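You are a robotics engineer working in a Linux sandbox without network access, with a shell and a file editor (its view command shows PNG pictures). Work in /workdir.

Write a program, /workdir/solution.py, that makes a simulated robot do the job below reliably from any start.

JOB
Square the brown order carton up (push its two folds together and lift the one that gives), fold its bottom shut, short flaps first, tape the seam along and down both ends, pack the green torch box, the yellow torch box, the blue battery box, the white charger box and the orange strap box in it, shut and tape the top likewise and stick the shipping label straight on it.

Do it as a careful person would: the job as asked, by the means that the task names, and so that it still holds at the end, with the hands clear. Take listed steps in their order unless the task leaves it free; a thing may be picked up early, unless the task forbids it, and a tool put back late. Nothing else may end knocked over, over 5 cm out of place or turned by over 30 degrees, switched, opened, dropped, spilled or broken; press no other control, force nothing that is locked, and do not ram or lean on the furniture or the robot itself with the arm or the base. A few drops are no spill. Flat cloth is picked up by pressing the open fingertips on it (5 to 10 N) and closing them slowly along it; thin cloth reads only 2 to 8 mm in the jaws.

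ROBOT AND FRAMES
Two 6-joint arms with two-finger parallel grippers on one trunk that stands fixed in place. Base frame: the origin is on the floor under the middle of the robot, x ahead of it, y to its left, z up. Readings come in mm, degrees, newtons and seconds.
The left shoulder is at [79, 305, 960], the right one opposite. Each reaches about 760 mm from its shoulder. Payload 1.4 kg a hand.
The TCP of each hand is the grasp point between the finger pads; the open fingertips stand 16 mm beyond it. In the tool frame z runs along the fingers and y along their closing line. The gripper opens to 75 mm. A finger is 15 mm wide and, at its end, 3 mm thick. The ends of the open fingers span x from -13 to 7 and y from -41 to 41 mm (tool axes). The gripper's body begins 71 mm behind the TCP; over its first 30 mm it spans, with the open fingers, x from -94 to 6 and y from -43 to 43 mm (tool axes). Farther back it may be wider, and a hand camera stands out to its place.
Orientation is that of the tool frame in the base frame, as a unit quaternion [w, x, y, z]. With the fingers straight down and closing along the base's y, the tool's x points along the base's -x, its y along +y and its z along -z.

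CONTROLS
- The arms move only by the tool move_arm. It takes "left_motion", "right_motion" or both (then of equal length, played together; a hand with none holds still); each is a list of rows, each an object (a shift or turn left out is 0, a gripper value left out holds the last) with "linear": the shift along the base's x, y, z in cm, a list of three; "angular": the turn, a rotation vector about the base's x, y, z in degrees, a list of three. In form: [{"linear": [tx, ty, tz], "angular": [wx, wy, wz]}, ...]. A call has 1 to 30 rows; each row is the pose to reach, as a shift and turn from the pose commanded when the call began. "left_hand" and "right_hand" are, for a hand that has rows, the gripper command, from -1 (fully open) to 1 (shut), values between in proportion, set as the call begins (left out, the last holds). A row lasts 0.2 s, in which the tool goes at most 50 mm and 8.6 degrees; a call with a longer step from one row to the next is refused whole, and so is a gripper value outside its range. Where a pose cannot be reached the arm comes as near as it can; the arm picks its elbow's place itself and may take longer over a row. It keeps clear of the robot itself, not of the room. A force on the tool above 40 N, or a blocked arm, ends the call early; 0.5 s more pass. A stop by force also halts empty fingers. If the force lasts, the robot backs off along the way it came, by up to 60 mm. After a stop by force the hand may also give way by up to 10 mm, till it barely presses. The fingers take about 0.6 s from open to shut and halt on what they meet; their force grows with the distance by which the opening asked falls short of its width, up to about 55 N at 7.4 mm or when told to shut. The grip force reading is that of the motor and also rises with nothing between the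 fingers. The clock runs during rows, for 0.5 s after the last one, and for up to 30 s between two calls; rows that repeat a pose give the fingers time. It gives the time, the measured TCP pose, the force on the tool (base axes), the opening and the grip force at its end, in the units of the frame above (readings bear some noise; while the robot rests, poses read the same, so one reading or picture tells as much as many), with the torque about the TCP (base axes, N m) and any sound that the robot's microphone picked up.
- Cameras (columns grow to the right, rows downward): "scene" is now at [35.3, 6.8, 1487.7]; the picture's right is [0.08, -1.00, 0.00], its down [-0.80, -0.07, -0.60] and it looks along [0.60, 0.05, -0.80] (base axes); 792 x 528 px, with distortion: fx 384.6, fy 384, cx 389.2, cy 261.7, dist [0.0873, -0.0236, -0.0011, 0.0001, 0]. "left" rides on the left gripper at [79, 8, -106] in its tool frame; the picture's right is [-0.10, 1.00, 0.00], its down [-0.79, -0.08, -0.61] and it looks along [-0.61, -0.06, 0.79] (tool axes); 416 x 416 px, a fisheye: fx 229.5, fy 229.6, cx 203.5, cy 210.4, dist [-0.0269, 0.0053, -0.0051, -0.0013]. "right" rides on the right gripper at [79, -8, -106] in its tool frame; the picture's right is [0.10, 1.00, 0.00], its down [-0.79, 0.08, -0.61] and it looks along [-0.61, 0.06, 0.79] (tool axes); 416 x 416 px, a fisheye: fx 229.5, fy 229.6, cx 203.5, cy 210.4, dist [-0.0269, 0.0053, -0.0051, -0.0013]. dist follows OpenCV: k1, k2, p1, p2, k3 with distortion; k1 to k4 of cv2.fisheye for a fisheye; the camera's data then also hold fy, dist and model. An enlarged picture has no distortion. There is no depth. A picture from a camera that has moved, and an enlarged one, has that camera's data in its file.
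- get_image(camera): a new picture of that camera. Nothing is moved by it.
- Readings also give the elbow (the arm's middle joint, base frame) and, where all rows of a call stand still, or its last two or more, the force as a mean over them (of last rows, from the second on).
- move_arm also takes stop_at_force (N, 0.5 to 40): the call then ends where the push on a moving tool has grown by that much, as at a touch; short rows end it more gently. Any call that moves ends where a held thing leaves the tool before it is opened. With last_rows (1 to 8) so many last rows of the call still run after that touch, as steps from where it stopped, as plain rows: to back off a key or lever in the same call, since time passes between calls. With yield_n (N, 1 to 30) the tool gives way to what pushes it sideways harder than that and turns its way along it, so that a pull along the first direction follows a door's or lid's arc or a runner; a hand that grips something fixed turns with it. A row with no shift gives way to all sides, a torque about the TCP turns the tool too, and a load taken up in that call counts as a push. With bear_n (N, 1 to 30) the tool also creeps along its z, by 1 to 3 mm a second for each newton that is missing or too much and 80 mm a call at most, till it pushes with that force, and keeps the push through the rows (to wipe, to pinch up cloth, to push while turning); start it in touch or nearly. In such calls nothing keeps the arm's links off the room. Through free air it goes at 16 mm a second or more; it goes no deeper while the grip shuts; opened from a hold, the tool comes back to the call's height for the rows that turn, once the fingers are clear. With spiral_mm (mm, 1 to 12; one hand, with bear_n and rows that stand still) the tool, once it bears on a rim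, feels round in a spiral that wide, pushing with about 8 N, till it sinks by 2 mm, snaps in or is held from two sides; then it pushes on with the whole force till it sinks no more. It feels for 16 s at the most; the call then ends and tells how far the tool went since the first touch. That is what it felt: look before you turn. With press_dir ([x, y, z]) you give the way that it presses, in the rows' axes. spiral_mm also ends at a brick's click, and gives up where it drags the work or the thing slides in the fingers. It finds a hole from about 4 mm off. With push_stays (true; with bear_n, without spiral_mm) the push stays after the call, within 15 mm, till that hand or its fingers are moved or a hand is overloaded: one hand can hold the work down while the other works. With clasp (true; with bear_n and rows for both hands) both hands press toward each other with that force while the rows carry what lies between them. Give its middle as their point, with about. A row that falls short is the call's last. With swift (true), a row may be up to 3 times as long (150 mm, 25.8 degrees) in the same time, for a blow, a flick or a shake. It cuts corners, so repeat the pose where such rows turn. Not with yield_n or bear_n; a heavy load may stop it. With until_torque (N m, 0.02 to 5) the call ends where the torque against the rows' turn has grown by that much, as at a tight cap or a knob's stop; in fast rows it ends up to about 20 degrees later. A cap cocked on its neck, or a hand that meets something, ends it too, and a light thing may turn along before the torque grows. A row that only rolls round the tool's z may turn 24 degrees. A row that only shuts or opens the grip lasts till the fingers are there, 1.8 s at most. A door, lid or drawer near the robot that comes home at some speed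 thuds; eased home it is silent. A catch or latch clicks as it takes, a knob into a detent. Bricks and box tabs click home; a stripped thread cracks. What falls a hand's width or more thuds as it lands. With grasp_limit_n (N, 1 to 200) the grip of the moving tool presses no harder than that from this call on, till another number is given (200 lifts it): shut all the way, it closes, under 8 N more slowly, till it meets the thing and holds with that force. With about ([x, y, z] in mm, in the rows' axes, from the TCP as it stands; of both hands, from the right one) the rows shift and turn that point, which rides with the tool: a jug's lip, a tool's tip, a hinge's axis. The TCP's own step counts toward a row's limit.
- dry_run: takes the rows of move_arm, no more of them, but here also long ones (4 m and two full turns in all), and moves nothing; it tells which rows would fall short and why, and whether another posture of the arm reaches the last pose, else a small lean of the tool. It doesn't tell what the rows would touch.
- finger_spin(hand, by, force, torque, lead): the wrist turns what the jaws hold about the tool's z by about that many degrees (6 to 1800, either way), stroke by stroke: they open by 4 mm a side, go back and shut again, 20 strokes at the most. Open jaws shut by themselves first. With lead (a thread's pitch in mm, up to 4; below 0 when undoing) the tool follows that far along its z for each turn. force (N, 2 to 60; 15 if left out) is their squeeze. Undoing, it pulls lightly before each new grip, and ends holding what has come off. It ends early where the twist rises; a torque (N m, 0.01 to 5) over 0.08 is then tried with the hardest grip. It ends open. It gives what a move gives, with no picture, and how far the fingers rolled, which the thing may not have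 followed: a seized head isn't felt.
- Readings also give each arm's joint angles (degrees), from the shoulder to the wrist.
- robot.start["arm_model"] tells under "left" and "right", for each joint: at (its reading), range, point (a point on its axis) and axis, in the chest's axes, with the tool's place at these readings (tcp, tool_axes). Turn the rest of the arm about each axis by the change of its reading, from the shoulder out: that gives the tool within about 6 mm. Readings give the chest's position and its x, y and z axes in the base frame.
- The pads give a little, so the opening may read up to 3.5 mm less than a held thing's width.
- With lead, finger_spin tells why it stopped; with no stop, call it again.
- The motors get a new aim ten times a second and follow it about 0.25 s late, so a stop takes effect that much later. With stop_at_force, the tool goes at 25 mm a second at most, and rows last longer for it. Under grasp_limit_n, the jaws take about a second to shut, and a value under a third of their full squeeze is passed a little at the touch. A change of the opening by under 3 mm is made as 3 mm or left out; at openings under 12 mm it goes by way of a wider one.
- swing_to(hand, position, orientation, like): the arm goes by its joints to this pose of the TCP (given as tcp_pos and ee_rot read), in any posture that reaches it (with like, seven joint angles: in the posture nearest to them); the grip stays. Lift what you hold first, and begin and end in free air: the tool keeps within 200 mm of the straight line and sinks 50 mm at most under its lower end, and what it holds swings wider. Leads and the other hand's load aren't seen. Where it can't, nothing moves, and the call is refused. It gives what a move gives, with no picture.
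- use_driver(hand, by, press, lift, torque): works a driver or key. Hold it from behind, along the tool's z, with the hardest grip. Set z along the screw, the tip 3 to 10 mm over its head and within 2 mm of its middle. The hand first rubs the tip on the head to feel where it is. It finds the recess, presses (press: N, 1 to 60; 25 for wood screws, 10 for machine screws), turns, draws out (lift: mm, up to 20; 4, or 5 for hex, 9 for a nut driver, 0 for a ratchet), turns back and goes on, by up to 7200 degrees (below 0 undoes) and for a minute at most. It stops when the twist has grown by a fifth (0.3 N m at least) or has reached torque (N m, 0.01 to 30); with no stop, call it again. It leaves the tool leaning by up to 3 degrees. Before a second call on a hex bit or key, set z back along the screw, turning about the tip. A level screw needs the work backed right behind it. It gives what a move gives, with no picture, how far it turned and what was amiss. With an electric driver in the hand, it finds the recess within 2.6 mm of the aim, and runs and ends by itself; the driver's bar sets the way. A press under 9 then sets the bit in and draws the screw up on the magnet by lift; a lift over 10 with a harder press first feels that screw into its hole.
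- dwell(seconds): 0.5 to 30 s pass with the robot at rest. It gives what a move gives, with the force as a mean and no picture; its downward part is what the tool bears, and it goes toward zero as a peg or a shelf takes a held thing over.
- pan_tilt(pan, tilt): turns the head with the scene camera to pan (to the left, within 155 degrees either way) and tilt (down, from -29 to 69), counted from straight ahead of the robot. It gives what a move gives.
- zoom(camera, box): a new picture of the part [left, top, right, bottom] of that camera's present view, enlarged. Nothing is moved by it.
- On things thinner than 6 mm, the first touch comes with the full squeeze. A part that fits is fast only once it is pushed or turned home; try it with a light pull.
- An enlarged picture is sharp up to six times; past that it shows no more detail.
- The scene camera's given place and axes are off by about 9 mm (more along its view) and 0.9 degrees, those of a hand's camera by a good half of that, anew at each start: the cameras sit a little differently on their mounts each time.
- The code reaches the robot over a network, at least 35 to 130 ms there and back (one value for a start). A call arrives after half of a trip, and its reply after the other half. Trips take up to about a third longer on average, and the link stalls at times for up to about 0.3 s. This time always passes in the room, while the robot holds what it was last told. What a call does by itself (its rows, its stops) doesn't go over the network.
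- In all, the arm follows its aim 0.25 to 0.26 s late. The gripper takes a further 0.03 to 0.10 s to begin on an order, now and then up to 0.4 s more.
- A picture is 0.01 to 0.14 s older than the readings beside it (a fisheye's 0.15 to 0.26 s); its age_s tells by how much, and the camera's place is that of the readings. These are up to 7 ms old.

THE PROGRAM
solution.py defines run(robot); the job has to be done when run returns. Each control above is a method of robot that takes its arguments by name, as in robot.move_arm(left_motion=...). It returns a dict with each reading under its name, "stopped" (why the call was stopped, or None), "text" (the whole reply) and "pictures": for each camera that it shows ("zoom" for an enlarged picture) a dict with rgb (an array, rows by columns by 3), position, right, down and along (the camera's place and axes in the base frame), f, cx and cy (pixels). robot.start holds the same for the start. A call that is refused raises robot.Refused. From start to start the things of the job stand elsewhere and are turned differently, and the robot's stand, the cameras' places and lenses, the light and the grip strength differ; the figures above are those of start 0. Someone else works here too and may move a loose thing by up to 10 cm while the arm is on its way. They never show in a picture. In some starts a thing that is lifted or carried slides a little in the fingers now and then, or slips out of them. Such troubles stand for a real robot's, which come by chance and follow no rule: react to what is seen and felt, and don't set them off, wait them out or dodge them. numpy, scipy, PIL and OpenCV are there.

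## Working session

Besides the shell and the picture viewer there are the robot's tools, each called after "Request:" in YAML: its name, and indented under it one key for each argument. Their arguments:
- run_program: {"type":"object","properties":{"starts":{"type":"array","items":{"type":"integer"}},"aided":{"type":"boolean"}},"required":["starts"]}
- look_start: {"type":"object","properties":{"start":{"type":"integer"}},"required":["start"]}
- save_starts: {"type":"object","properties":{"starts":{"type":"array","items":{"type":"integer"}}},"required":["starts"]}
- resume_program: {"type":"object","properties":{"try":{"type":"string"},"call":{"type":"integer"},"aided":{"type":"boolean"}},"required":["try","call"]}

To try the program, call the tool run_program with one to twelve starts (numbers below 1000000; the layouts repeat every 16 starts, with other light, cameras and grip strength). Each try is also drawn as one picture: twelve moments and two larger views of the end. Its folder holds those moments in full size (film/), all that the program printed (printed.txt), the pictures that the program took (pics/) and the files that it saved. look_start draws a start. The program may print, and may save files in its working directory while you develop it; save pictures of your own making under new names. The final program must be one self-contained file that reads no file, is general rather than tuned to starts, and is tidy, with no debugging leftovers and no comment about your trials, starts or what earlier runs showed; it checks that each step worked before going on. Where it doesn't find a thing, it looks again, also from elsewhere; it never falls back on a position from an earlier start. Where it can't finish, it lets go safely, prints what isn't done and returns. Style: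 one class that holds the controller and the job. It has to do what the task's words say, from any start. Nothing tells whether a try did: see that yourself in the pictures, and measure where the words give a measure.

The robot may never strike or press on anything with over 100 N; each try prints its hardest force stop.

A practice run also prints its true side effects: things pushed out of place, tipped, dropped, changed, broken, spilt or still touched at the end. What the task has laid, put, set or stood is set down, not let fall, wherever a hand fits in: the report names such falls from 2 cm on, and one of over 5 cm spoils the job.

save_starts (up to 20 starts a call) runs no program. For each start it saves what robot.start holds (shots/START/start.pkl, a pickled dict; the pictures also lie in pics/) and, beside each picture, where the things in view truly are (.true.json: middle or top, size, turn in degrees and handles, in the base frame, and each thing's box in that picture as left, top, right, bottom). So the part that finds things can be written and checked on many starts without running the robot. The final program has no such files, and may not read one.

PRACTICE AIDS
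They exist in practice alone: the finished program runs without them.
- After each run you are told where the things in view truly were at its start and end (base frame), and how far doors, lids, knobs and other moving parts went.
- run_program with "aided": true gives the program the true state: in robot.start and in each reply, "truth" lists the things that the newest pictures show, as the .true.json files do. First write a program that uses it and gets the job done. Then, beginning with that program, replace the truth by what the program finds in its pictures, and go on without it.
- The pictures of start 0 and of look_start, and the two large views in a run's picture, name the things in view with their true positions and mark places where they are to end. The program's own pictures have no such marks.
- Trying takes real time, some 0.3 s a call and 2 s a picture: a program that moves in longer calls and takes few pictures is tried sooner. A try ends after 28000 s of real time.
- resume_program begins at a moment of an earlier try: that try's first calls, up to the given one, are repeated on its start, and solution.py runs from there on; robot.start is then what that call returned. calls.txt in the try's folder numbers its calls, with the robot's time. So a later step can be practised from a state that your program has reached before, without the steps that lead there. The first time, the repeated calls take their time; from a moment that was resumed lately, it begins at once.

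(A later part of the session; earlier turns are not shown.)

```bash
cd /workdir; for r in 127_start20 127_start24 127_start16; do echo == $r; sed -n '/STEP 2/,/STEP 3/p' runs/$r/log.txt | grep -E "squeeze.* r p|see_tube \[|square_up.* r p|Trouble" | sed -E "s/<(go|main|succeeds|square_up):[0-9]+//g; s/  +/ /g; s/ w 0.0//; s/squeeze:1118<//; s/'err', array//" | grep -v "feel_down\|travel" | cut -c1-130 | head -24; done; sed -n '/^#73 /,/^#112 /p' runs/127_start31/log.txt | grep -E "squeeze.* r p" | sed -E "s/squeeze:1118<//; s/  +/ /g; s/ w 0.0//" | cut -c1-130
```

```text
== 127_start20
#50 see_tube [516.9 -11.5 4.4] 2.0 None
#62 pop:1126 r p [ 530. -224.7 759.3] lag [-7. 39.7 2.6] F [ 0.8 -6.7 0.4] q [ 6 49 88 22 84 4]
#63 pop:1127 r p [ 530.9 -215.2 814.7] lag [ 0.7 48.6 -3.5] F [ 0.1 -8.1 0. ] q [ 17 42 89 25 111 4]
#64 pop:1129 r p [ 530.8 -211.6 813.6] lag [-6.6 99. -4.1] F [ -0.6 -15. 1.3] q [ 17 42 89 25 111 4]
#65 pop:1130 r p [ 530.3 -202.5 862.9] lag [-5.5 67. -4.9] F [ 1.5 -9.7 2. ] q [ 19 35 90 27 112 5]
#66 pop:1129 r p [ 530. -210.2 813.5] lag [-5.8 97.7 -4. ] F [ 0.3 -14.4 0.8] q [ 18 42 89 25 111 4]
#67 pop:1130 r p [ 530.2 -201.7 862.4] lag [-5.4 66.1 -4.3] F [ 2.9 -9.1 1.6] q [ 19 35 90 27 112 5]
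#69 pop:1129 r p [ 529.9 -209.1 814.2] lag [-5.7 96.5 -4.7] F [ 1.8 -13.6 0.7] q [ 18 42 89 25 111 4]
#70 pop:1130 r p [ 529.4 -200.7 861.5] lag [-4.6 65. -3.4] F [ 2.1 -9.2 1.8] q [ 19 35 91 26 112 5]
#72 pop:1129 r p [ 529.4 -207.7 814.3] lag [-5.3 95.1 -4.8] F [ 0.6 -14.1 1.2] q [ 18 42 89 25 111 4]
#73 pop:1130 r p [ 529. -200. 860.8] lag [-4.1 64.4 -2.7] F [ 2.4 -9.1 1.6] q [ 19 35 90 27 112 5]
#75 pop:1129 r p [ 529.1 -203.8 812.3] lag [-4.9 90.9 -2.7] F [ 0.7 -13.1 2.1] q [ 18 42 89 25 110 4]
#76 pop:1130 r p [ 527.2 -183.9 860.8] lag [-2.4 47.6 -2.6] F [-0.1 -6.1 1.7] q [ 20 35 90 26 110 6]
#77 see_tube [517.4 7.5 4.7] 34.2 None
#79 square_up:1158 r p [ 409.9 -117.4 884.4] lag [ 1.6 15.8 -4. ] F [-1.3 -1.6 0.8] q [ 36 32 87 55 117 31]
#81 square_up:1161 r p [ 412.1 -310. 919.7] lag [-0. -0.8 1.1] F [0.9 0.9 0.3] q [ 6 11 108 42 106 1]
#82 see_tube [417.2 -97.5 1.5] 94.7 (([ 0.2, -0.5, -0.3]), 0.2, 94.4)
== 127_start24
#50 see_tube [412.9 141.2 -5.1] 2.0 None
#61 pop:1126 r p [395.8 -70.4 765.3] lag [11. 40.9 16.1] F [-0.6 -6.3 1.4] q [ 33 34 114 10 96 38]
#62 pop:1127 r p [397. -61.5 817. ] lag [10.8 51.3 2.8] F [-1.9 -8.6 0.6] q [ 42 43 84 50 116 43]
#63 pop:1129 r p [397.7 -59.7 816.4] lag [18.9 96. 12.1] F [ 0.3 -11.5 1.3] q [ 42 43 84 50 116 43]
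#64 pop:1130 r p [392.7 -52.2 861. ] lag [14.4 72.1 5.9] F [-0.3 -9.7 1.7] q [ 43 41 77 61 117 44]
#65 pop:1129 r p [396.5 -59.6 815.4] lag [20. 96.1 13. ] F [ -1.3 -13.7 1.7] q [ 42 43 84 50 117 44]
#66 pop:1130 r p [395. -52.5 859.4] lag [12. 72.4 7.5] F [ -0.8 -10. 0.4] q [ 43 41 77 60 117 44]
#67 pop:1129 r p [396.7 -59.1 817.1] lag [19.8 95.5 11.3] F [ -1.4 -13.5 0.6] q [ 42 43 84 50 116 43]
#68 pop:1130 r p [394.4 -52.1 860.8] lag [12.7 72. 6.1] F [ 0.3 -9.1 1.3] q [ 43 41 77 61 117 44]
#69 pop:1129 r p [396.7 -59.3 815.7] lag [19.8 95.7 12.7] F [ -0.7 -13. 1.6] q [ 42 43 85 49 117 43]
#70 pop:1130 r p [393.9 -52.3 858.8] lag [13.1 72.2 8.1] F [ 0.3 -9.3 1.3] q [ 43 41 78 60 117 45]
#71 pop:1129 r p [397.2 -59. 816.9] lag [19.4 95.4 11.6] F [ 0.2 -12.5 0.9] q [ 42 43 84 51 116 43]
#72 pop:1130 r p [394.2 -51.3 862.1] lag [12.7 71.2 4.8] F [ 0.7 -8.3 1.5] q [ 43 41 77 60 117 45]
#73 pop:1129 r p [396.1 -58.9 816.1] lag [20.5 95.3 12.4] F [ -3.1 -14.3 2.1] q [ 42 43 84 50 116 43]
#74 pop:1130 r p [394.1 -51.3 860.7] lag [12.9 71.3 6.2] F [ 0. -10.6 0.9] q [ 43 41 77 61 118 45]
#75 pop:1129 r p [395.4 -59. 816. ] lag [21.1 95.4 12.4] F [ -0.8 -12.9 1.5] q [ 42 43 85 50 116 43]
#76 pop:1130 r p [393. -51.5 860.4] lag [14. 71.4 6.5] F [-0.4 -9.5 0.5] q [ 44 41 77 60 117 45]
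#77 pop:1129 r p [395.8 -58.8 815.6] lag [20.7 95.2 12.8] F [ -2.4 -13.9 0.8] q [ 42 43 84 50 116 44]
#78 pop:1130 r p [393.8 -51.3 860.7] lag [13.2 71.2 6.2] F [-0.7 -9.3 0.9] q [ 43 41 77 60 117 45]
#79 pop:1129 r p [397.1 -58.7 817.6] lag [19.4 95. 10.9] F [ -1.1 -13. 1.4] q [ 42 42 85 50 116 43]
#80 pop:1130 r p [393.4 -51.2 862.1] lag [13.6 71. 4.8] F [ 0.9 -9.6 1.3] q [ 43 41 77 60 117 44]
#81 pop:1129 r p [397.3 -58.4 818.5] lag [19.2 94.8 10. ] F [ -1.4 -13.4 1.1] q [ 42 43 84 51 116 43]
#82 pop:1130 r p [393.8 -50.9 861.2] lag [13.2 70.8 5.7] F [-1. -9.9 2. ] q [ 43 41 77 60 117 45]
#83 pop:1129 r p [397.5 -58.5 817.2] lag [19. 94.9 11.2] F [ -0.6 -11.5 1.7] q [ 42 43 84 50 117 44]
== 127_start16
#50 see_tube [499.4 39.7 -9.9] 2.0 None
#62 pop:1126 r p [ 461. -171.5 761.2] lag [13.8 37.8 13.1] F [-0.9 -6.4 -0.8] q [ 16 38 108 12 91 26]
#63 pop:1127 r p [ 463.2 -162.7 815.2] lag [18.5 49.3 2. ] F [-3. -8.9 1. ] q [ 26 43 85 45 115 30]
#64 pop:1129 r p [ 463.9 -160.4 814.4] lag [30.4 96.6 9.8] F [ -3.2 -14.1 0.8] q [ 26 43 84 45 115 31]
#65 pop:1130 r p [ 465.7 -150.8 863. ] lag [17.2 68.6 2. ] F [-1.6 -9.8 1.3] q [ 28 39 81 51 118 31]
#66 pop:1129 r p [ 464.8 -159.2 814.5] lag [29.3 95.5 9.6] F [ -1.2 -13.8 2.1] q [ 26 43 84 45 115 31]
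#67 pop:1130 r p [ 464.7 -149.8 860.5] lag [18.3 67.6 4.5] F [ -1.2 -10. 0.2] q [ 28 39 81 51 118 32]
#69 pop:1129 r p [ 465.4 -153. 816.3] lag [28.6 89. 7.9] F [ -2.6 -14.7 2.6] q [ 26 43 84 44 115 31]
#70 pop:1130 r p [ 470.9 -130.5 864.7] lag [11.5 47.3 0.4] F [ 0.8 -5.7 3. ] q [ 29 38 81 49 115 32]
#71 see_tube [505.5 53.3 -9.4] 36.9 None
#73 square_up:1158 r p [410.1 -42.8 886.8] lag [ 0.1 11. -6. ] F [-0.6 -3. 0.4] q [ 44 40 74 60 119 38]
#75 square_up:1161 r p [ 412.2 -243.2 921. ] lag [-0.3 1.6 0.5] F [ 1.4 0.9 -0.5] q [ 17 14 103 47 110 12]
#76 see_tube [415. -25.8 2.2] 95.0 (([-1. , -0.8, -0.3]), -0.1, 94.4)
#84 pop:1126 r p [ 310.1 -154.5 767.2] lag [14.5 34.5 11.1] F [-1.3 -8.4 1.3] q [ 25 21 134 12 88 30]
#85 pop:1127 r p [ 308.4 -142.3 818.7] lag [18.8 46.4 2.1] F [-1.9 -7.7 -0.8] q [ 38 25 113 45 109 41]
#86 pop:1129 r p [ 309.8 -140.7 818.2] lag [34.1 93.9 10.1] F [ -1.7 -14.1 0. ] q [ 38 25 113 45 109 41]
#87 pop:1130 r p [325.9 -70.4 867.4] lag [-0.3 2.4 3. ] F [ 0.2 -0.8 -0.5] q [ 42 22 103 48 103 46]
#89 pop:1135 r p [ 312.7 -159.5 772.1] lag [ -8.2 -13.5 -5.9] F [-0.2 1.8 1.7] q [ 23 20 135 12 87 29]
#107 pop:1126 r p [ 318.8 -193. 766.7] lag [ 8.2 31.2 8.5] F [ 0.7 -6.4 0.2] q [ 18 18 139 7 87 21]
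#108 pop:1127 r p [ 332.1 -139.6 822.4] lag [ 1.1 0.6 -1.2] F [ 0.6 -1.5 0.1] q [ 34 19 120 32 106 34]
#109 pop:1129 r p [349.3 -89.4 829.7] lag [-0.7 1. -0.5] F [0.4 0. 0.3] q [ 36 19 118 25 99 37]
#110 pop:1130 r p [ 331.2 -110.8 868.4] lag [0.2 2.6 2.1] F [-0.2 0.7 -0.3] q [ 37 16 112 43 103 38]
```

```bash
cd /workdir && wc -l src/*.py && cat src/a_base.py
```

```text
   605 src/a_base.py
   221 src/b_motion.py
   247 src/c_sight.py
   171 src/d_carton.py
   141 src/d_flaps.py
   229 src/e_tape.py
   194 src/f_pack.py
    95 src/g_label.py
    52 src/z_end.py
  1955 total
"""Sets up, packs, tapes and labels an order carton with two arms.

Lengths are in mm, angles in degrees and forces in N. Poses are 4 x 4 matrices in the base frame.
A solid is a (pose, half sizes) pair; beads are rows of (x, y, z, radius).
"""
import itertools

import cv2
import numpy as np
from scipy.optimize import least_squares, minimize
from scipy.spatial.transform import Rotation

X, Y, Z = np.eye(3)
TABLE = 740.0
BOARD_TOP = TABLE + 8.0

# The arms
HANDS = ('left', 'right')
SIDE = {'left': 1.0, 'right': -1.0}
OTHER = {'left': 'right', 'right': 'left'}
LEFT_SHOULDER = np.array([60.0, 300.0, 960.0])
JOINT_LOW = np.array([-148.0, -88.0, 2.0, -88.0, 2.0, -118.0])
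JOINT_HIGH = np.array([173.0, 118.0, 175.0, 88.0, 178.0, 118.0])
JOINT_STIFFNESS = np.array([80.0, 80.0, 80.0, 10.0, 10.0, 10.0])  # N m per radian
PARKED = np.array([-75.0, 0.0, 88.0, 80.0, 90.0, -20.0])
ALOFT = np.array([-25.0, -10.0, 55.0, 60.0, 90.0, 0.0])
WRIST_TO_TCP = np.array([44.0, 0.0, 166.3])
FULL_OPENING = 75.0
LONGEST_LAG = 100.0  # an arm that stays much farther behind its command counts as blocked

# The carton, between its creases
LENGTH, WIDTH, DEPTH, FLAP, CARD = 250.0, 180.0, 96.5, 90.0, 3.5
OPEN, SHUT = (0.0,) * 4, (90.0,) * 4  # angles of the near, far, left and right flap
SPLAYED, HALF_SHUT = (-2.0, -2.0, 0.0, 0.0), (55.0, 55.0, 85.0, 85.0)
ASTRIDE_SEAM = 56.0  # the jaws' opening with a finger on each long flap

GOODS = {'green': (172.0, 56.0, 56.0), 'yellow': (172.0, 56.0, 56.0), 'blue': (72.0, 40.0, 22.0),
         'white': (70.0, 40.0, 34.0), 'orange': (66.0, 36.0, 24.0)}
TORCHES, SMALL_GOODS = ('green', 'yellow'), ('blue', 'white', 'orange')
BOX_SQUEEZE = 14.0  # a full squeeze would crush a box

# The label, and its profiles from the pinched end on: distance from its middle and height
LABEL_SIZE = (114.0, 76.0)
LABEL_HEIGHT = BOARD_TOP + 75.0
PINCH_DEPTH = 14.0
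FLAT = ((-57, 0), (57, 0))
LANDED = ((-57, 9), (-35, 3), (-5, 0), (57, 0))
LANDING = ((-56, 29), (-22, 15), (18, 4), (55, 0))
HANGING = ((-55, 67), (-22, 49), (8, 24), (32, -2))

# The tape gun, in a frame at its middle with x toward the roller and z up as it lies
GUN_HEIGHT = BOARD_TOP + 29.0
GUN_WEIGHT = 4.5
GUN_CENTROID = np.array([12.0, 0.0, 0.0])
ROLLER = np.array([141.5, -50.5, 0.0])
AT_WALL = LENGTH / 2 + CARD + 12.0  # how far the roller's axis is from the carton's middle on an end wall
TAIL = 64.0  # how far the roller goes down an end wall
HIGH_SLANT, LOW_SLANT = 14.0, 7.0  # grips for the carton standing on its flaps, and on its bottom

OUTLINE_GAIN = 8.0  # a drawn outline is a little fat: as if the flat carton were this much nearer

# Ranges of hue, saturation and brightness relative to the table top
COLOURS = {
    'brown': ((-9, 20), (0.29, 1.8), (-3, 3)),
    'red': ((-40, -8), (0.6, 9), (-3, 3)),
    'green': ((85, 150), (0.3, 9), (-3, 3)),
    'yellow': ((16, 45), (0.55, 9), (-3, 3)),
    'orange': ((-6, 16), (0.65, 9), (-3, 3)),
    'tape': ((-4, 20), (0.85, 9), (-3, 3)),
    'blue': ((165, 215), (0.24, 0.6), (-0.7, 3)),
    'deep blue': ((165, 215), (0.5, 9), (-3, 3)),
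    'white': ((-999, 999), (-1, 0.27), (0.15, 3)),
    'dark': ((-999, 999), (-1, 0.4), (-9, -0.55)),
    'slate': ((140, 220), (0.06, 0.24), (-0.95, -0.05)),
}


# ---------------------------------------------------------------- geometry

def vec(*values):
    return np.array(values, float)


def unit(v):
    return np.asarray(v, float) / np.linalg.norm(v)


def rot(axis, degrees):
    """Rotation about an axis; an array of angles gives a stack of matrices."""
    skew = np.cross(np.eye(3), unit(axis))
    angle = np.radians(np.asarray(degrees, float))[..., None, None]
    return np.eye(3) + np.sin(angle) * skew + (1 - np.cos(angle)) * (skew @ skew)


def to_rotvec(R):
    return np.degrees(Rotation.from_matrix(R).as_rotvec())


def from_rotvec(v):
    return Rotation.from_rotvec(np.radians(v)).as_matrix()


def frame(z, x):
    """Rotation with the given z axis whose x axis is nearest to x."""
    z = unit(z)
    x = unit(x - z * np.dot(x, z))
    return np.column_stack([x, np.cross(z, x), z])


def pose(p=(0, 0, 0), R=np.eye(3)):
    p = np.asarray(p, float)
    T = np.zeros(np.broadcast_shapes(p.shape[:-1], R.shape[:-2]) + (4, 4))
    T[..., :3, :3], T[..., :3, 3], T[..., 3, 3] = R, p, 1
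    return T


def level(x, y, yaw, z=TABLE):
    return pose((x, y, z), rot(Z, yaw))


def heading(T):
    return np.degrees(np.arctan2(T[1, 0], T[0, 0]))


def wrap(angle, period=360):
    return (angle + period / 2) % period - period / 2


def inverse(T):
    return pose(-T[:3, :3].T @ T[:3, 3], T[:3, :3].T)


def apply(T, points):
    return np.asarray(points, float) @ T[:3, :3].T + T[:3, 3]


def shifted(T, shift):
    return pose(T[..., :3, 3] + shift, T[..., :3, :3])


def blend(A, B, share):
    turn = from_rotvec(share * to_rotvec(B[:3, :3] @ A[:3, :3].T))
    return pose(A[:3, 3] + share * (B[:3, 3] - A[:3, 3]), turn @ A[:3, :3])


def rows_between(A, B, step, turn):
    """How many rows of the given length it takes from one pose to another."""
    return max(np.linalg.norm(A[:3, 3] - B[:3, 3]) / step, np.linalg.norm(to_rotvec(B[:3, :3] @ A[:3, :3].T)) / turn)


def solid(T, centre, size):
    return T @ pose(centre), np.asarray(size, float) / 2


def corners(solids):
    signs = np.array(list(itertools.product((-1, 1), repeat=3)))
    return [apply(T, signs * half) for T, half in solids]


def strung(*capsules):
    """Beads along capsules, each given as (one end, other end, radius)."""
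    rows = []
    for a, b, radius in capsules:
        count = int(np.ceil(np.linalg.norm(np.subtract(b, a)) / max(radius, 12))) + 1
        rows.append(np.linspace((*a, radius), (*b, radius), count))
    return np.vstack(rows)


def placed(T, beads):
    centres = beads[:, :3] @ np.swapaxes(T[..., :3, :3], -1, -2) + T[..., None, :3, 3]
    return np.concatenate([centres, np.broadcast_to(beads[:, 3:], centres.shape[:-1] + (1,))], -1)


def gap_to_solids(beads, solids, floor=TABLE):
    """Least distance from each set of beads to the table and the solids."""
    gaps = beads[..., 2] - floor
    for T, half in solids:
        beyond = np.abs((beads[..., :3] - T[:3, 3]) @ T[:3, :3]) - half
        outside = np.maximum(beyond, 0)
        gaps = np.minimum(gaps, np.sqrt(np.einsum('...i,...i', outside, outside)) + np.minimum(beyond.max(-1), 0))
    return (gaps - beads[..., 3]).min(-1)


def gap_to_beads(beads, others):
    a, b = beads[..., :3], others[:, :3]
    squares = (a * a).sum(-1)[..., None] + (b * b).sum(-1) - 2 * a @ b.T
    return ((np.sqrt(np.maximum(squares, 0)) - others[:, 3]).min(-1) - beads[..., 3]).min(-1)


# ---------------------------------------------------------------- the arms

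DOWN = frame(-Z, -X)
LINK_BEADS = (strung(((0, 0, 0), (0, 0, 264), 38)),
              strung(((0, -16, 0), (-60, -16, 0), 42), ((0, 16, 0), (-60, 16, 0), 42), ((-60, -14, 50), (-60, 14, 50), 40),
                     ((-60, 0, 70), (-60, 0, 245), 38), ((-60, -15, 245), (-60, 15, 245), 36)),
              strung(((0, 0, 0), (0, 0, 74), 30), ((-65, 0, 74), (0, 0, 74), 30)))
UPPER_BEADS = len(LINK_BEADS[0]) + 8  # upper arm and elbow: these stay clear of the bench
TRUNK = [solid(pose(), (-110, 0, 900), (280, 400, 1400)), solid(pose(), (0, 0, 435), (330, 560, 870))]


def links(hand, q):
    """Frames of the upper arm, forearm, wrist link and tool for joint angles (or a stack of them)."""
    sign = -SIDE[hand]
    q = np.moveaxis(np.asarray(q, float), -1, 0)
    upper = pose((60, -300 * sign, 960), rot(Z, sign * q[0])) @ pose((20, 0, 0), rot(Y, q[1]))
    fore = upper @ pose((0, 0, 264), rot(Y, q[2]))
    wrist = fore @ pose((-60, 0, 245), rot(Y, q[3]))
    tool = wrist @ pose((0, 0, 74), rot(X, sign * (q[4] - 90)) @ rot(Z, sign * q[5])) @ pose(WRIST_TO_TCP)
    return upper, fore, wrist, tool


def forward(hand, q):
    return links(hand, q)[3]


def solve(hand, T):
    """Joint angles for a tool pose (or a stack), and their margin from the limits: negative where out of reach."""
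    sign = -SIDE[hand]
    T = np.asarray(T)
    R = T[..., :3, :3]
    wrist = T[..., :3, 3] - R @ WRIST_TO_TCP - (60, -300 * sign, 960)
    yaw = np.arctan2(wrist[..., 1], wrist[..., 0])
    M = rot(Z, -np.degrees(yaw)) @ R
    lean = -np.arcsin(np.clip(M[..., 1, 2], -1, 1))
    pitch = (np.arctan2(M[..., 0, 2], M[..., 2, 2]) + 1.2) % (2 * np.pi) - 1.2
    roll = np.arctan2(M[..., 1, 0], M[..., 1, 1])
    radius = np.hypot(wrist[..., 0], wrist[..., 1])
    out, up = radius - 20 - 74 * np.sin(pitch), wrist[..., 2] - 74 * np.cos(pitch)
    upper, fore, span = 264.0, np.hypot(60, 245), np.hypot(out, up)
    bend = np.arccos(np.clip((span ** 2 - upper ** 2 - fore ** 2) / (2 * upper * fore), -1, 1))
    shoulder = np.arctan2(out, up) - np.arctan2(fore * np.sin(bend), upper + fore * np.cos(bend))
    elbow = bend + np.arctan2(60, 245)
    q = np.degrees(np.stack([sign * yaw, shoulder, elbow, pitch - shoulder - elbow, np.pi / 2 + sign * lean, sign * roll], -1))
    margin = np.minimum(q - JOINT_LOW, JOINT_HIGH - q).min(-1)
    return q, np.minimum(np.minimum(margin, 0.7 * (upper + fore - span)), 0.5 * (radius - 30))


def jacobian(hand, q, point):
    """Joint torques (N m) per newton pushed at a point."""
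    upper, fore, wrist, tool = links(hand, q)
    sign, hub = -SIDE[hand], apply(wrist, (0, 0, 74))
    axes = [sign * Z, upper[:3, 1], upper[:3, 1], upper[:3, 1], sign * wrist[:3, 0], sign * tool[:3, 2]]
    pivots = [vec(60, -300 * sign, 960), upper[:3, 3], fore[:3, 3], wrist[:3, 3], hub, hub]
    return np.cross(axes, point - np.array(pivots)) / 1000


def loaded(hand, T, *pushes):
    """The pose to command so that the soft arm rests at T while it exerts each (force, point)."""
    q, margin = solve(hand, T)
    if margin < -5:
        return T
    torques = sum(jacobian(hand, q, point) @ force for force, point in pushes)
    return forward(hand, q + np.degrees(torques / JOINT_STIFFNESS))


def within_reach(hand, T, axis):
    """The pose, turned about an axis through the TCP by as little as brings it within reach."""
    poses = pose(T[:3, 3], rot(axis, np.arange(0, 40, 2)) @ T[:3, :3])
    return poses[np.minimum(solve(hand, poses)[1], 6).argmax()]


def reachable(hand, T):
    """The pose itself or, beyond a joint's limit, the least lean of it that keeps the fingertips in place."""
    def miss(q):
        P = forward(hand, q)
        return np.concatenate([apply(P, (0, 0, 12)) - apply(T, (0, 0, 12)), 0.5 * to_rotvec(P[:3, :3] @ T[:3, :3].T)])

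    q, margin = solve(hand, T)
    if margin >= 0:
        return T
    low = np.maximum(JOINT_LOW, (-180, -180, 20, -180, 0, -180))
    nearest = least_squares(miss, q.clip(low + 1, JOINT_HIGH - 1), bounds=(low + 0.1, JOINT_HIGH - 0.1))
    if np.linalg.norm(nearest.fun) > 10:
        raise RuntimeError(f'the {hand} arm does not reach that far')
    return forward(hand, nearest.x)


def hand_beads(hand, opening):
    camera = (85, 8 * SIDE[hand], -118)
    parts = [((-44, 0, -170), (-44, 0, -95), 31), ((-20, -20, -80), (-20, 20, -80), 27), ((-68, -20, -80), (-68, 20, -80), 27),
             ((-90, 0, -112), (-90, 0, -112), 22), (camera, camera, 24), ((15, 0, -118), (55, 0, -118), 14)]
    for side in (1, -1):
        for back, z, out, radius in ((-72, -55, 10, 15), (-38, -33, 6, 12), (-20, -12, 3, 8), (0, 9, 1, 6)):
            y = side * (opening / 2 + out)
            parts.append(((back, y, z), (7 - radius, y, z), radius))
    return strung(*parts)


def at_tip(tip, R, x=-3.0, y=0.0):
    """Tool pose that has the given point of its fingertips at tip."""
    return pose(tip - R @ vec(x, y, 16), R)


# ---------------------------------------------------------------- the things

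def carton_solids(body, shear, upper, lower):
    """Walls and flaps. body is at the middle of the walls, with z along the tube and y along its length."""
    across, along = WIDTH / 2 * np.sin(np.radians(shear)), WIDTH / 2 * np.cos(np.radians(shear))
    walls = ((level(-across, along, 180, 0), LENGTH, DEPTH), (level(across, -along, 0, 0), LENGTH, DEPTH),
             (level(0, LENGTH / 2, shear, 0), WIDTH, DEPTH - 8), (level(0, -LENGTH / 2, shear + 180, 0), WIDTH, DEPTH - 8))
    solids = []
    for (wall, span, depth), up, down in zip(walls, upper, lower):
        wall = body @ wall @ pose((CARD / 2, 0, 0))
        solids.append(solid(wall, (0, 0, 0), (CARD, span + CARD, depth)))
        for end, angle in ((1, up), (-1, down)):
            hinge = wall @ pose((0, 0, end * depth / 2), rot(Y, -end * angle))
            solids.append(solid(hinge, (0, 0, end * FLAP / 2), (CARD, span - 3, FLAP)))
    return solids


def on_flap(angle, reach, off=5.0):
    """How far inward and upward of its crease a point lies that is just off a flap's outer face."""
    sin, cos = np.sin(np.radians(angle)), np.cos(np.radians(angle))
    return reach * sin - off * cos, reach * cos + off * sin


def into_flap(angle, inward):
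    return inward * np.cos(np.radians(angle)) - Z * np.sin(np.radians(angle))


def over_end(hand, tip, pitch, slew, roll=0.0, across=0.0):
    """A hand that points in over its end of the carton; tip lies `across` from its jaws' middle, toward the far side."""
    side = SIDE[hand]
    return at_tip(tip, rot(Z, side * slew) @ rot(X, side * pitch) @ rot(Y, roll) @ frame(-side * Y, -Z), 5, side * across)


def gun_on_seam(y, z, lean, slew, tilt):
    """The gun with its roller at (y, z), leaning ahead along the seam."""
    R = rot(Z, slew) @ rot(Y, tilt) @ rot(X, -lean) @ frame(-X, -Z)
    return pose(vec(0, y, z) - R @ ROLLER, R)


def handle_grip(slant=None):
    """The tool's pose in the gun's frame: the plain grip, or the reversed one for taping with the fingers at a slant."""
    return pose((-52, -17, -6), rot(Y, -15) @ DOWN if slant is None else rot(Y, slant) @ frame(-Z, X))


def gun_solids(G):
    return [solid(G, (35, 8.5, 0), (108, 62, 58)), solid(G, (35, 8.5, 0), (62, 108, 58)),
            solid(G, (-87, -17, 0), (134, 26, 30)), solid(G, (115, -38, 0), (80, 50, 56))]


def disc(x, y, radius, *heights):
    angles = np.radians(np.arange(0, 360, 15))
    return np.array([(x + radius * np.cos(angle), y + radius * np.sin(angle), z) for z in heights for angle in angles])


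def gun_red_parts(G):
    return [apply(G, disc(35, 8.5, 36, 27))] + corners([solid(G, (-87, -17, 0), (130, 21, 26))])


def gun_layers(G, from_behind):
    """What is red or tape on the gun; that with its side plate, which mirrors the tape; what is red; and the bare roller."""
    roll, red = apply(G, disc(35, 8.5, 53, -23, 26)), gun_red_parts(G)
    strip = apply(G, np.vstack([disc(*ROLLER[:2], 12, -23), disc(*ROLLER[:2], 12, 24)[9:20], [(72, 46, -23), (72, 46, 24)]]))
    plate = apply(G, [(141, -52, -27), (-25, -29, -27), (-25, 20, -27), (70, 20, -27)])
    if from_behind:
        return [[roll, *red], [roll, plate, *red], red, [apply(G, disc(*ROLLER[:2], 10, -24, 25))]]
    return [[roll, strip, *red], [roll, strip, plate, *red], red, [apply(G, disc(*ROLLER[:2], 11, 25))]]


GUN_BEADS = strung(((-140, -17, 0), (-20, -17, 0), 17), ((35, 8.5, 0), (35, 8.5, 0), 56), ((70, -30, 0), (118, -40, 0), 30),
                   ((141.5, -50.5, -15), (141.5, -50.5, 15), 13))


def box_grip(size, offset=0.0, lean=0.0, tilt=0.0):
    """The tool's pose in the frame of a box that it holds by its sides, offset from the box's middle."""
    length, _, height = size
    top = pose((-offset, 0, height / 2), rot(X, tilt))
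    return top @ at_tip(-Z * (28 if length > 100 else 11), rot(Y, lean) @ frame(-Z, X))


def box_beads(size):
    length, width, height = size
    radius = 0.6 * height
    x, y = length / 2 - 0.7 * radius, max(0, width / 2 - 0.8 * radius)
    return strung(((-x, -y, 0), (x, -y, 0), radius), ((-x, y, 0), (x, y, 0), radius))


def box_layers(T, size, eye):
    """A printed box as seen from eye: the coloured part of its top, its dark bands, the coloured parts of its sides."""
    length, width, height = size
    eye = apply(inverse(T), eye)
    x, y, _ = np.sign(eye) * size / 2
    bands, sides = [solid(T, (0, -0.375 * width, height / 2), (length, width / 4, 0))], []
    if abs(eye[0]) > length / 2:
        sides.append(solid(T, (x, 0, 0), (0, width, height)))
    if abs(eye[1]) > width / 2:
        sides.append(solid(T, (0, y, height / 8), (length, 0, 0.75 * height)))
        bands.append(solid(T, (0, y, -0.375 * height), (length, 0, height / 4)))
    return [corners([solid(T, (0, width / 8, height / 2), (length, 0.75 * width, 0))]), corners(bands), corners(sides)]


def label_parts(L, profile):
    edges = [apply(L, [(x, side * LABEL_SIZE[1] / 2, z) for side in (1, -1)]) for x, z in profile]
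    return [np.vstack(pair) for pair in zip(edges, edges[1:])]


def sign_solid(foot):
    """The instruction card, which leans back from its foot."""
    return solid(foot @ pose(R=rot(Y, 35)), (0, 0, 150), (2, 424, 300))


# ---------------------------------------------------------------- pictures

def project(view, points):
    d = np.asarray(points, float) - view['position']
    x, y, z = d @ view['right'], d @ view['down'], d @ view['along']
    k = view.get('dist')
    if view.get('model') == 'fisheye':
        r = np.hypot(x, y) + 1e-9
        t = np.arctan2(r, z)
        scale = t * np.polyval([*k[::-1], 1], t * t) / r
        x, y = x * scale, y * scale
    else:
        x, y = x / np.maximum(z, 1), y / np.maximum(z, 1)
        if k is not None:
            r2 = np.minimum(x * x + y * y, 2.5)
            scale = 1 + r2 * (k[0] + r2 * (k[1] + r2 * k[4]))
            x, y = x * scale + 2 * k[2] * x * y + k[3] * (r2 + 2 * x * x), y * scale + k[2] * (r2 + 2 * y * y) + 2 * k[3] * x * y
    return np.stack([view['cx'] + view['f'] * x, view['cy'] + view.get('fy', view['f']) * y], -1)


def on_plane(view, pixels, height):
    """Where the rays through pixels meet a level plane."""
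    axes = np.array([view['right'], view['down'], view['along']])
    focus = vec(view['f'], view.get('fy', view['f']))
    slopes = (np.asarray(pixels, float) - (view['cx'], view['cy'])) / focus
    for _ in range(12):
        rays = np.concatenate([slopes, np.ones(slopes.shape[:-1] + (1,))], -1) @ axes
        slopes = slopes + (pixels - project(view, view['position'] + 100 * rays)) / focus
    return view['position'] + rays * ((height - view['position'][2]) / rays[..., 2])[..., None]


def remounted(view, error):
    """A view corrected by its camera's mounting error: a shift and a rotation vector in its own axes."""
    axes = np.column_stack([view['right'], view['down'], view['along']])
    right, down, along = (axes @ from_rotvec(error[3:])).T
    return dict(view, position=view['position'] + axes @ error[:3], right=right, down=down, along=along)


def halved(view):
    small = cv2.resize(view['rgb'], None, fx=0.5, fy=0.5, interpolation=cv2.INTER_AREA)
    return dict(view, rgb=small, f=view['f'] / 2, cx=view['cx'] / 2 - 0.25, cy=view['cy'] / 2 - 0.25)


def table_grid(step):
    xs, ys = np.meshgrid(np.arange(1000, 200, -step), np.arange(750, -650, -step), indexing='ij')
    return np.stack([xs, ys, np.full(xs.shape, TABLE + 6)], -1)


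def sampled(view, image, points):
    """An image's values at points in the room, and which of the points are in view."""
    pixels = project(view, points).astype(np.float32)
    rays = points - view['position']
    seen = (rays @ view['along'] > 0.5 * np.linalg.norm(rays, axis=-1)) & (pixels > 12).all(-1)
    seen &= (pixels < np.array(image.shape[1::-1]) - 12).all(-1)
    return cv2.remap(image, pixels[..., 0], pixels[..., 1], cv2.INTER_CUBIC, borderMode=cv2.BORDER_REPLICATE), seen


def mounting_error(views):
    """The head camera's mounting error that makes its views of the table agree with one another."""
    step, error = 1.5, np.zeros(6)
    grid, spread = table_grid(step), vec(6, 6, 9, 0.6, 0.6, 0.6)
    tracking = dict(winSize=(19, 19), maxLevel=2)

    def flattened(view):
        image, seen = sampled(view, cv2.cvtColor(view['rgb'], cv2.COLOR_RGB2GRAY).astype(np.float32), grid)
        image = np.log(cv2.GaussianBlur(image, (0, 0), 1.2).clip(0) + 10)
        image = np.clip(128 + 250 * (image - cv2.GaussianBlur(image, (0, 0), 10)), 0, 255).astype(np.uint8)
        return image, cv2.erode(seen.astype(np.uint8), np.ones((21, 21)))

    def residuals(error, matches):
        gaps = [on_plane(remounted(views[i], error), a, TABLE + 6) - on_plane(remounted(views[j], error), b, TABLE + 6)
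                for i, j, a, b in matches]
        return np.concatenate([0.5 * error / spread] + [gap[:, :2].ravel() for gap in gaps])

    for _ in range(2):
        now = [remounted(view, error) for view in views]
        flats, matches = [flattened(view) for view in now], []
        for i, j in itertools.combinations(range(len(views)), 2):
            here = cv2.goodFeaturesToTrack(flats[i][0], 400, 0.02, 8, mask=flats[i][1] & flats[j][1])
            if here is None:
                continue
            there, found, _ = cv2.calcOpticalFlowPyrLK(flats[i][0], flats[j][0], here, None, **tracking)
            back, found_back, _ = cv2.calcOpticalFlowPyrLK(flats[j][0], flats[i][0], there, None, **tracking)
            good = (found & found_back)[:, 0].astype(bool) & (np.linalg.norm(back - here, axis=-1)[:, 0] < 0.4)
            a, b = (grid[0, 0] - step * np.pad(cells[good, 0, ::-1], ((0, 0), (0, 1))) for cells in (here, there))
            matches.append((i, j, project(now[i], a), project(now[j], b)))
        for scale in (2, 0.5):
            error = least_squares(residuals, error, loss='cauchy', f_scale=scale, x_scale=spread, args=(matches,)).x
    return error


def chroma(view):
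    """Per pixel: red against blue, green against both, and brightness, all logarithmic."""
    red, green, blue = np.moveaxis(np.log(view['rgb'].astype(np.float32) + 4), -1, 0)
    return cv2.GaussianBlur(np.dstack([red - blue, green - (red + blue) / 2, (red + green + blue) / 3]), (0, 0), 0.6)


def table_tint(view):
    """The commonest greyish chroma on the table plane."""
    values, seen = sampled(view, cv2.blur(chroma(view), (3, 3)), table_grid(8.0)[:-15])
    values = values[seen & (np.abs(values[..., 0]) < 0.35) & (np.abs(values[..., 1]) < 0.12) & (values[..., 2] > 4.3)]
    trials = np.arange(-0.35, 0.35, 0.005)
    near = np.abs(values[:, :1] - trials) < 0.025
    return np.median(values[near[:, near.sum(0).argmax()], :2], 0)


def table_light(values, tint, unhidden):
    """The brightness that the bare table top has near each pixel."""
    bare = (np.linalg.norm(values[..., :2] - tint, axis=-1) < 0.055) & (values[..., 2] > 4.2)
    bare = cv2.erode(bare * unhidden, np.ones((3, 3)))
    usual = np.median(values[bare > 0, 2])
    total, weight = (cv2.GaussianBlur(image, (0, 0), 35) for image in ((values[..., 2] - usual) * bare, bare))
    return usual + total / (weight + 0.003)


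def tones(values, tint, light):
    """Hue, saturation and brightness of each pixel, relative to the table top's tint and light."""
    warm, green = np.moveaxis(values[..., :2] - tint, -1, 0)
    return (np.degrees(np.arctan2(green, warm)) + 90) % 360 - 90, np.hypot(warm, green), values[..., 2] - light


def likeness(view, colour):
    """Per pixel: 1 where it has the colour, -1 where it has another, 0 where that can't be told."""
    _, saturation, light = view['tones']
    score = np.ones_like(light)
    for values, (low, high), soft in zip(view['tones'], COLOURS[colour], (3, min(0.12, abs(COLOURS[colour][1][0]) / 2), 0.1)):
        score = np.minimum(score, np.minimum(values - low, high - values) / soft)
    score = score.clip(-1, 1)
    if colour == 'slate':
        score[(score < 0) & ((saturation > 0.1) | (light < -0.7) | (light > 0.25))] = 0
    elif colour not in ('brown', 'red'):
        score = cv2.morphologyEx(score, cv2.MORPH_CLOSE, np.ones((view['print'],) * 2))
    return score * view['unhidden']


def coloured(colour):
    return lambda view: [likeness(view, colour)]


def in_large_patch(view, mask, area):
    """Per pixel: whether it belongs to a patch of the mask that covers more than an area on the table."""
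    _, labels, stats, middles = cv2.connectedComponentsWithStats(mask.astype(np.uint8))
    depths = (on_plane(view, middles, TABLE) - view['position']) @ view['along']
    return mask & (stats[:, cv2.CC_STAT_AREA] * (depths / view['f']) ** 2 > area)[labels]


def box_scores(view, colour):
    """Scores for the layers of box_layers."""
    score, dark, pale = likeness(view, colour), likeness(view, 'dark'), likeness(view, 'white').clip(0)
    if colour == 'blue':
        score[in_large_patch(view, np.maximum(score, likeness(view, 'deep blue')) > 0, 6000)] = -1
    shaded = -0.3 * dark - 0.4 * pale if colour == 'white' else 0.7 * score.clip(0)
    return [np.maximum(score, 0.5 * (dark.clip(0) + pale - 1.2 * view['unhidden'])), 0.5 * (dark.clip(0) - score.clip(0)), shaded]


def outline(view, parts):
    """The picture's area that convex parts, each given by its points, cover together."""
    cover = np.zeros(view['rgb'].shape[:2], np.uint8)
    for points in parts:
        hull = cv2.convexHull(np.round(16 * project(view, points).clip(-2000, 3000)).astype(np.int32))
        cv2.fillConvexPoly(cover, hull, 255, cv2.LINE_AA, 4)
    return cover


def agreement(view, scores, layers):
    """How well a model fits: 1 if its colour fills its first layer and nothing around it, 0 or less if it doesn't."""
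    insides = [outline(view, parts) > 127 for parts in layers]
    whole = np.any(insides, 0).astype(np.uint8)
    ring = cv2.dilate(whole, np.ones((11, 11))) > cv2.dilate(whole, np.ones((5, 5)))
    values = scores[0][insides[0]]
    return 1.15 * values.sum() / (np.abs(values).sum() + 0.15 * len(values) + 1) - 2 * scores[0][ring].clip(0).sum() / (ring.sum() + 1)


def covered(view, scores, layers):
    return sum(outline(view, parts).ravel() @ score.ravel() for parts, score in zip(layers, scores)) / 255


def in_sight(view, layers):
    """The share of a model's first layer that nothing of the robot hides."""
    cover = outline(view, layers[0])
    return (cover * view['unhidden']).sum() / (cover.sum() + 1)


def fitted(view, scores, model, guess, steps, rounds=2):
    """The parameters near guess at which the layers of model(*parameters) cover the best-scoring pixels."""
    steps, move = np.asarray(steps, float), np.zeros(len(steps))
    for size in (1.0, -0.4)[:rounds]:
        simplex = move + size * np.vstack([np.zeros(len(steps)), np.eye(len(steps))])
        move = minimize(lambda move: 0.5 * move @ move - covered(view, scores, model(*(guess + move * steps))), move,
                        method='Nelder-Mead', options=dict(initial_simplex=simplex, xatol=0.03, fatol=1e9, maxfev=500)).x
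    return guess + move * steps


def patches(view, score, height, size):
    """Middles of the largest patches of a colour over the table, joined across gaps of a given size."""
    joined = cv2.morphologyEx((score > 0.3).astype(np.uint8), cv2.MORPH_CLOSE, np.ones((size, size)))
    _, _, stats, middles = cv2.connectedComponentsWithStats(joined)
    order = 1 + np.argsort(-stats[1:, cv2.CC_STAT_AREA])
    points = on_plane(view, middles[order[stats[order, cv2.CC_STAT_AREA] > 25]], height)
    return points[(points[:, 0] > 120) & (points[:, 0] < 1000) & (np.abs(points[:, 1]) < 800)][:10]
```

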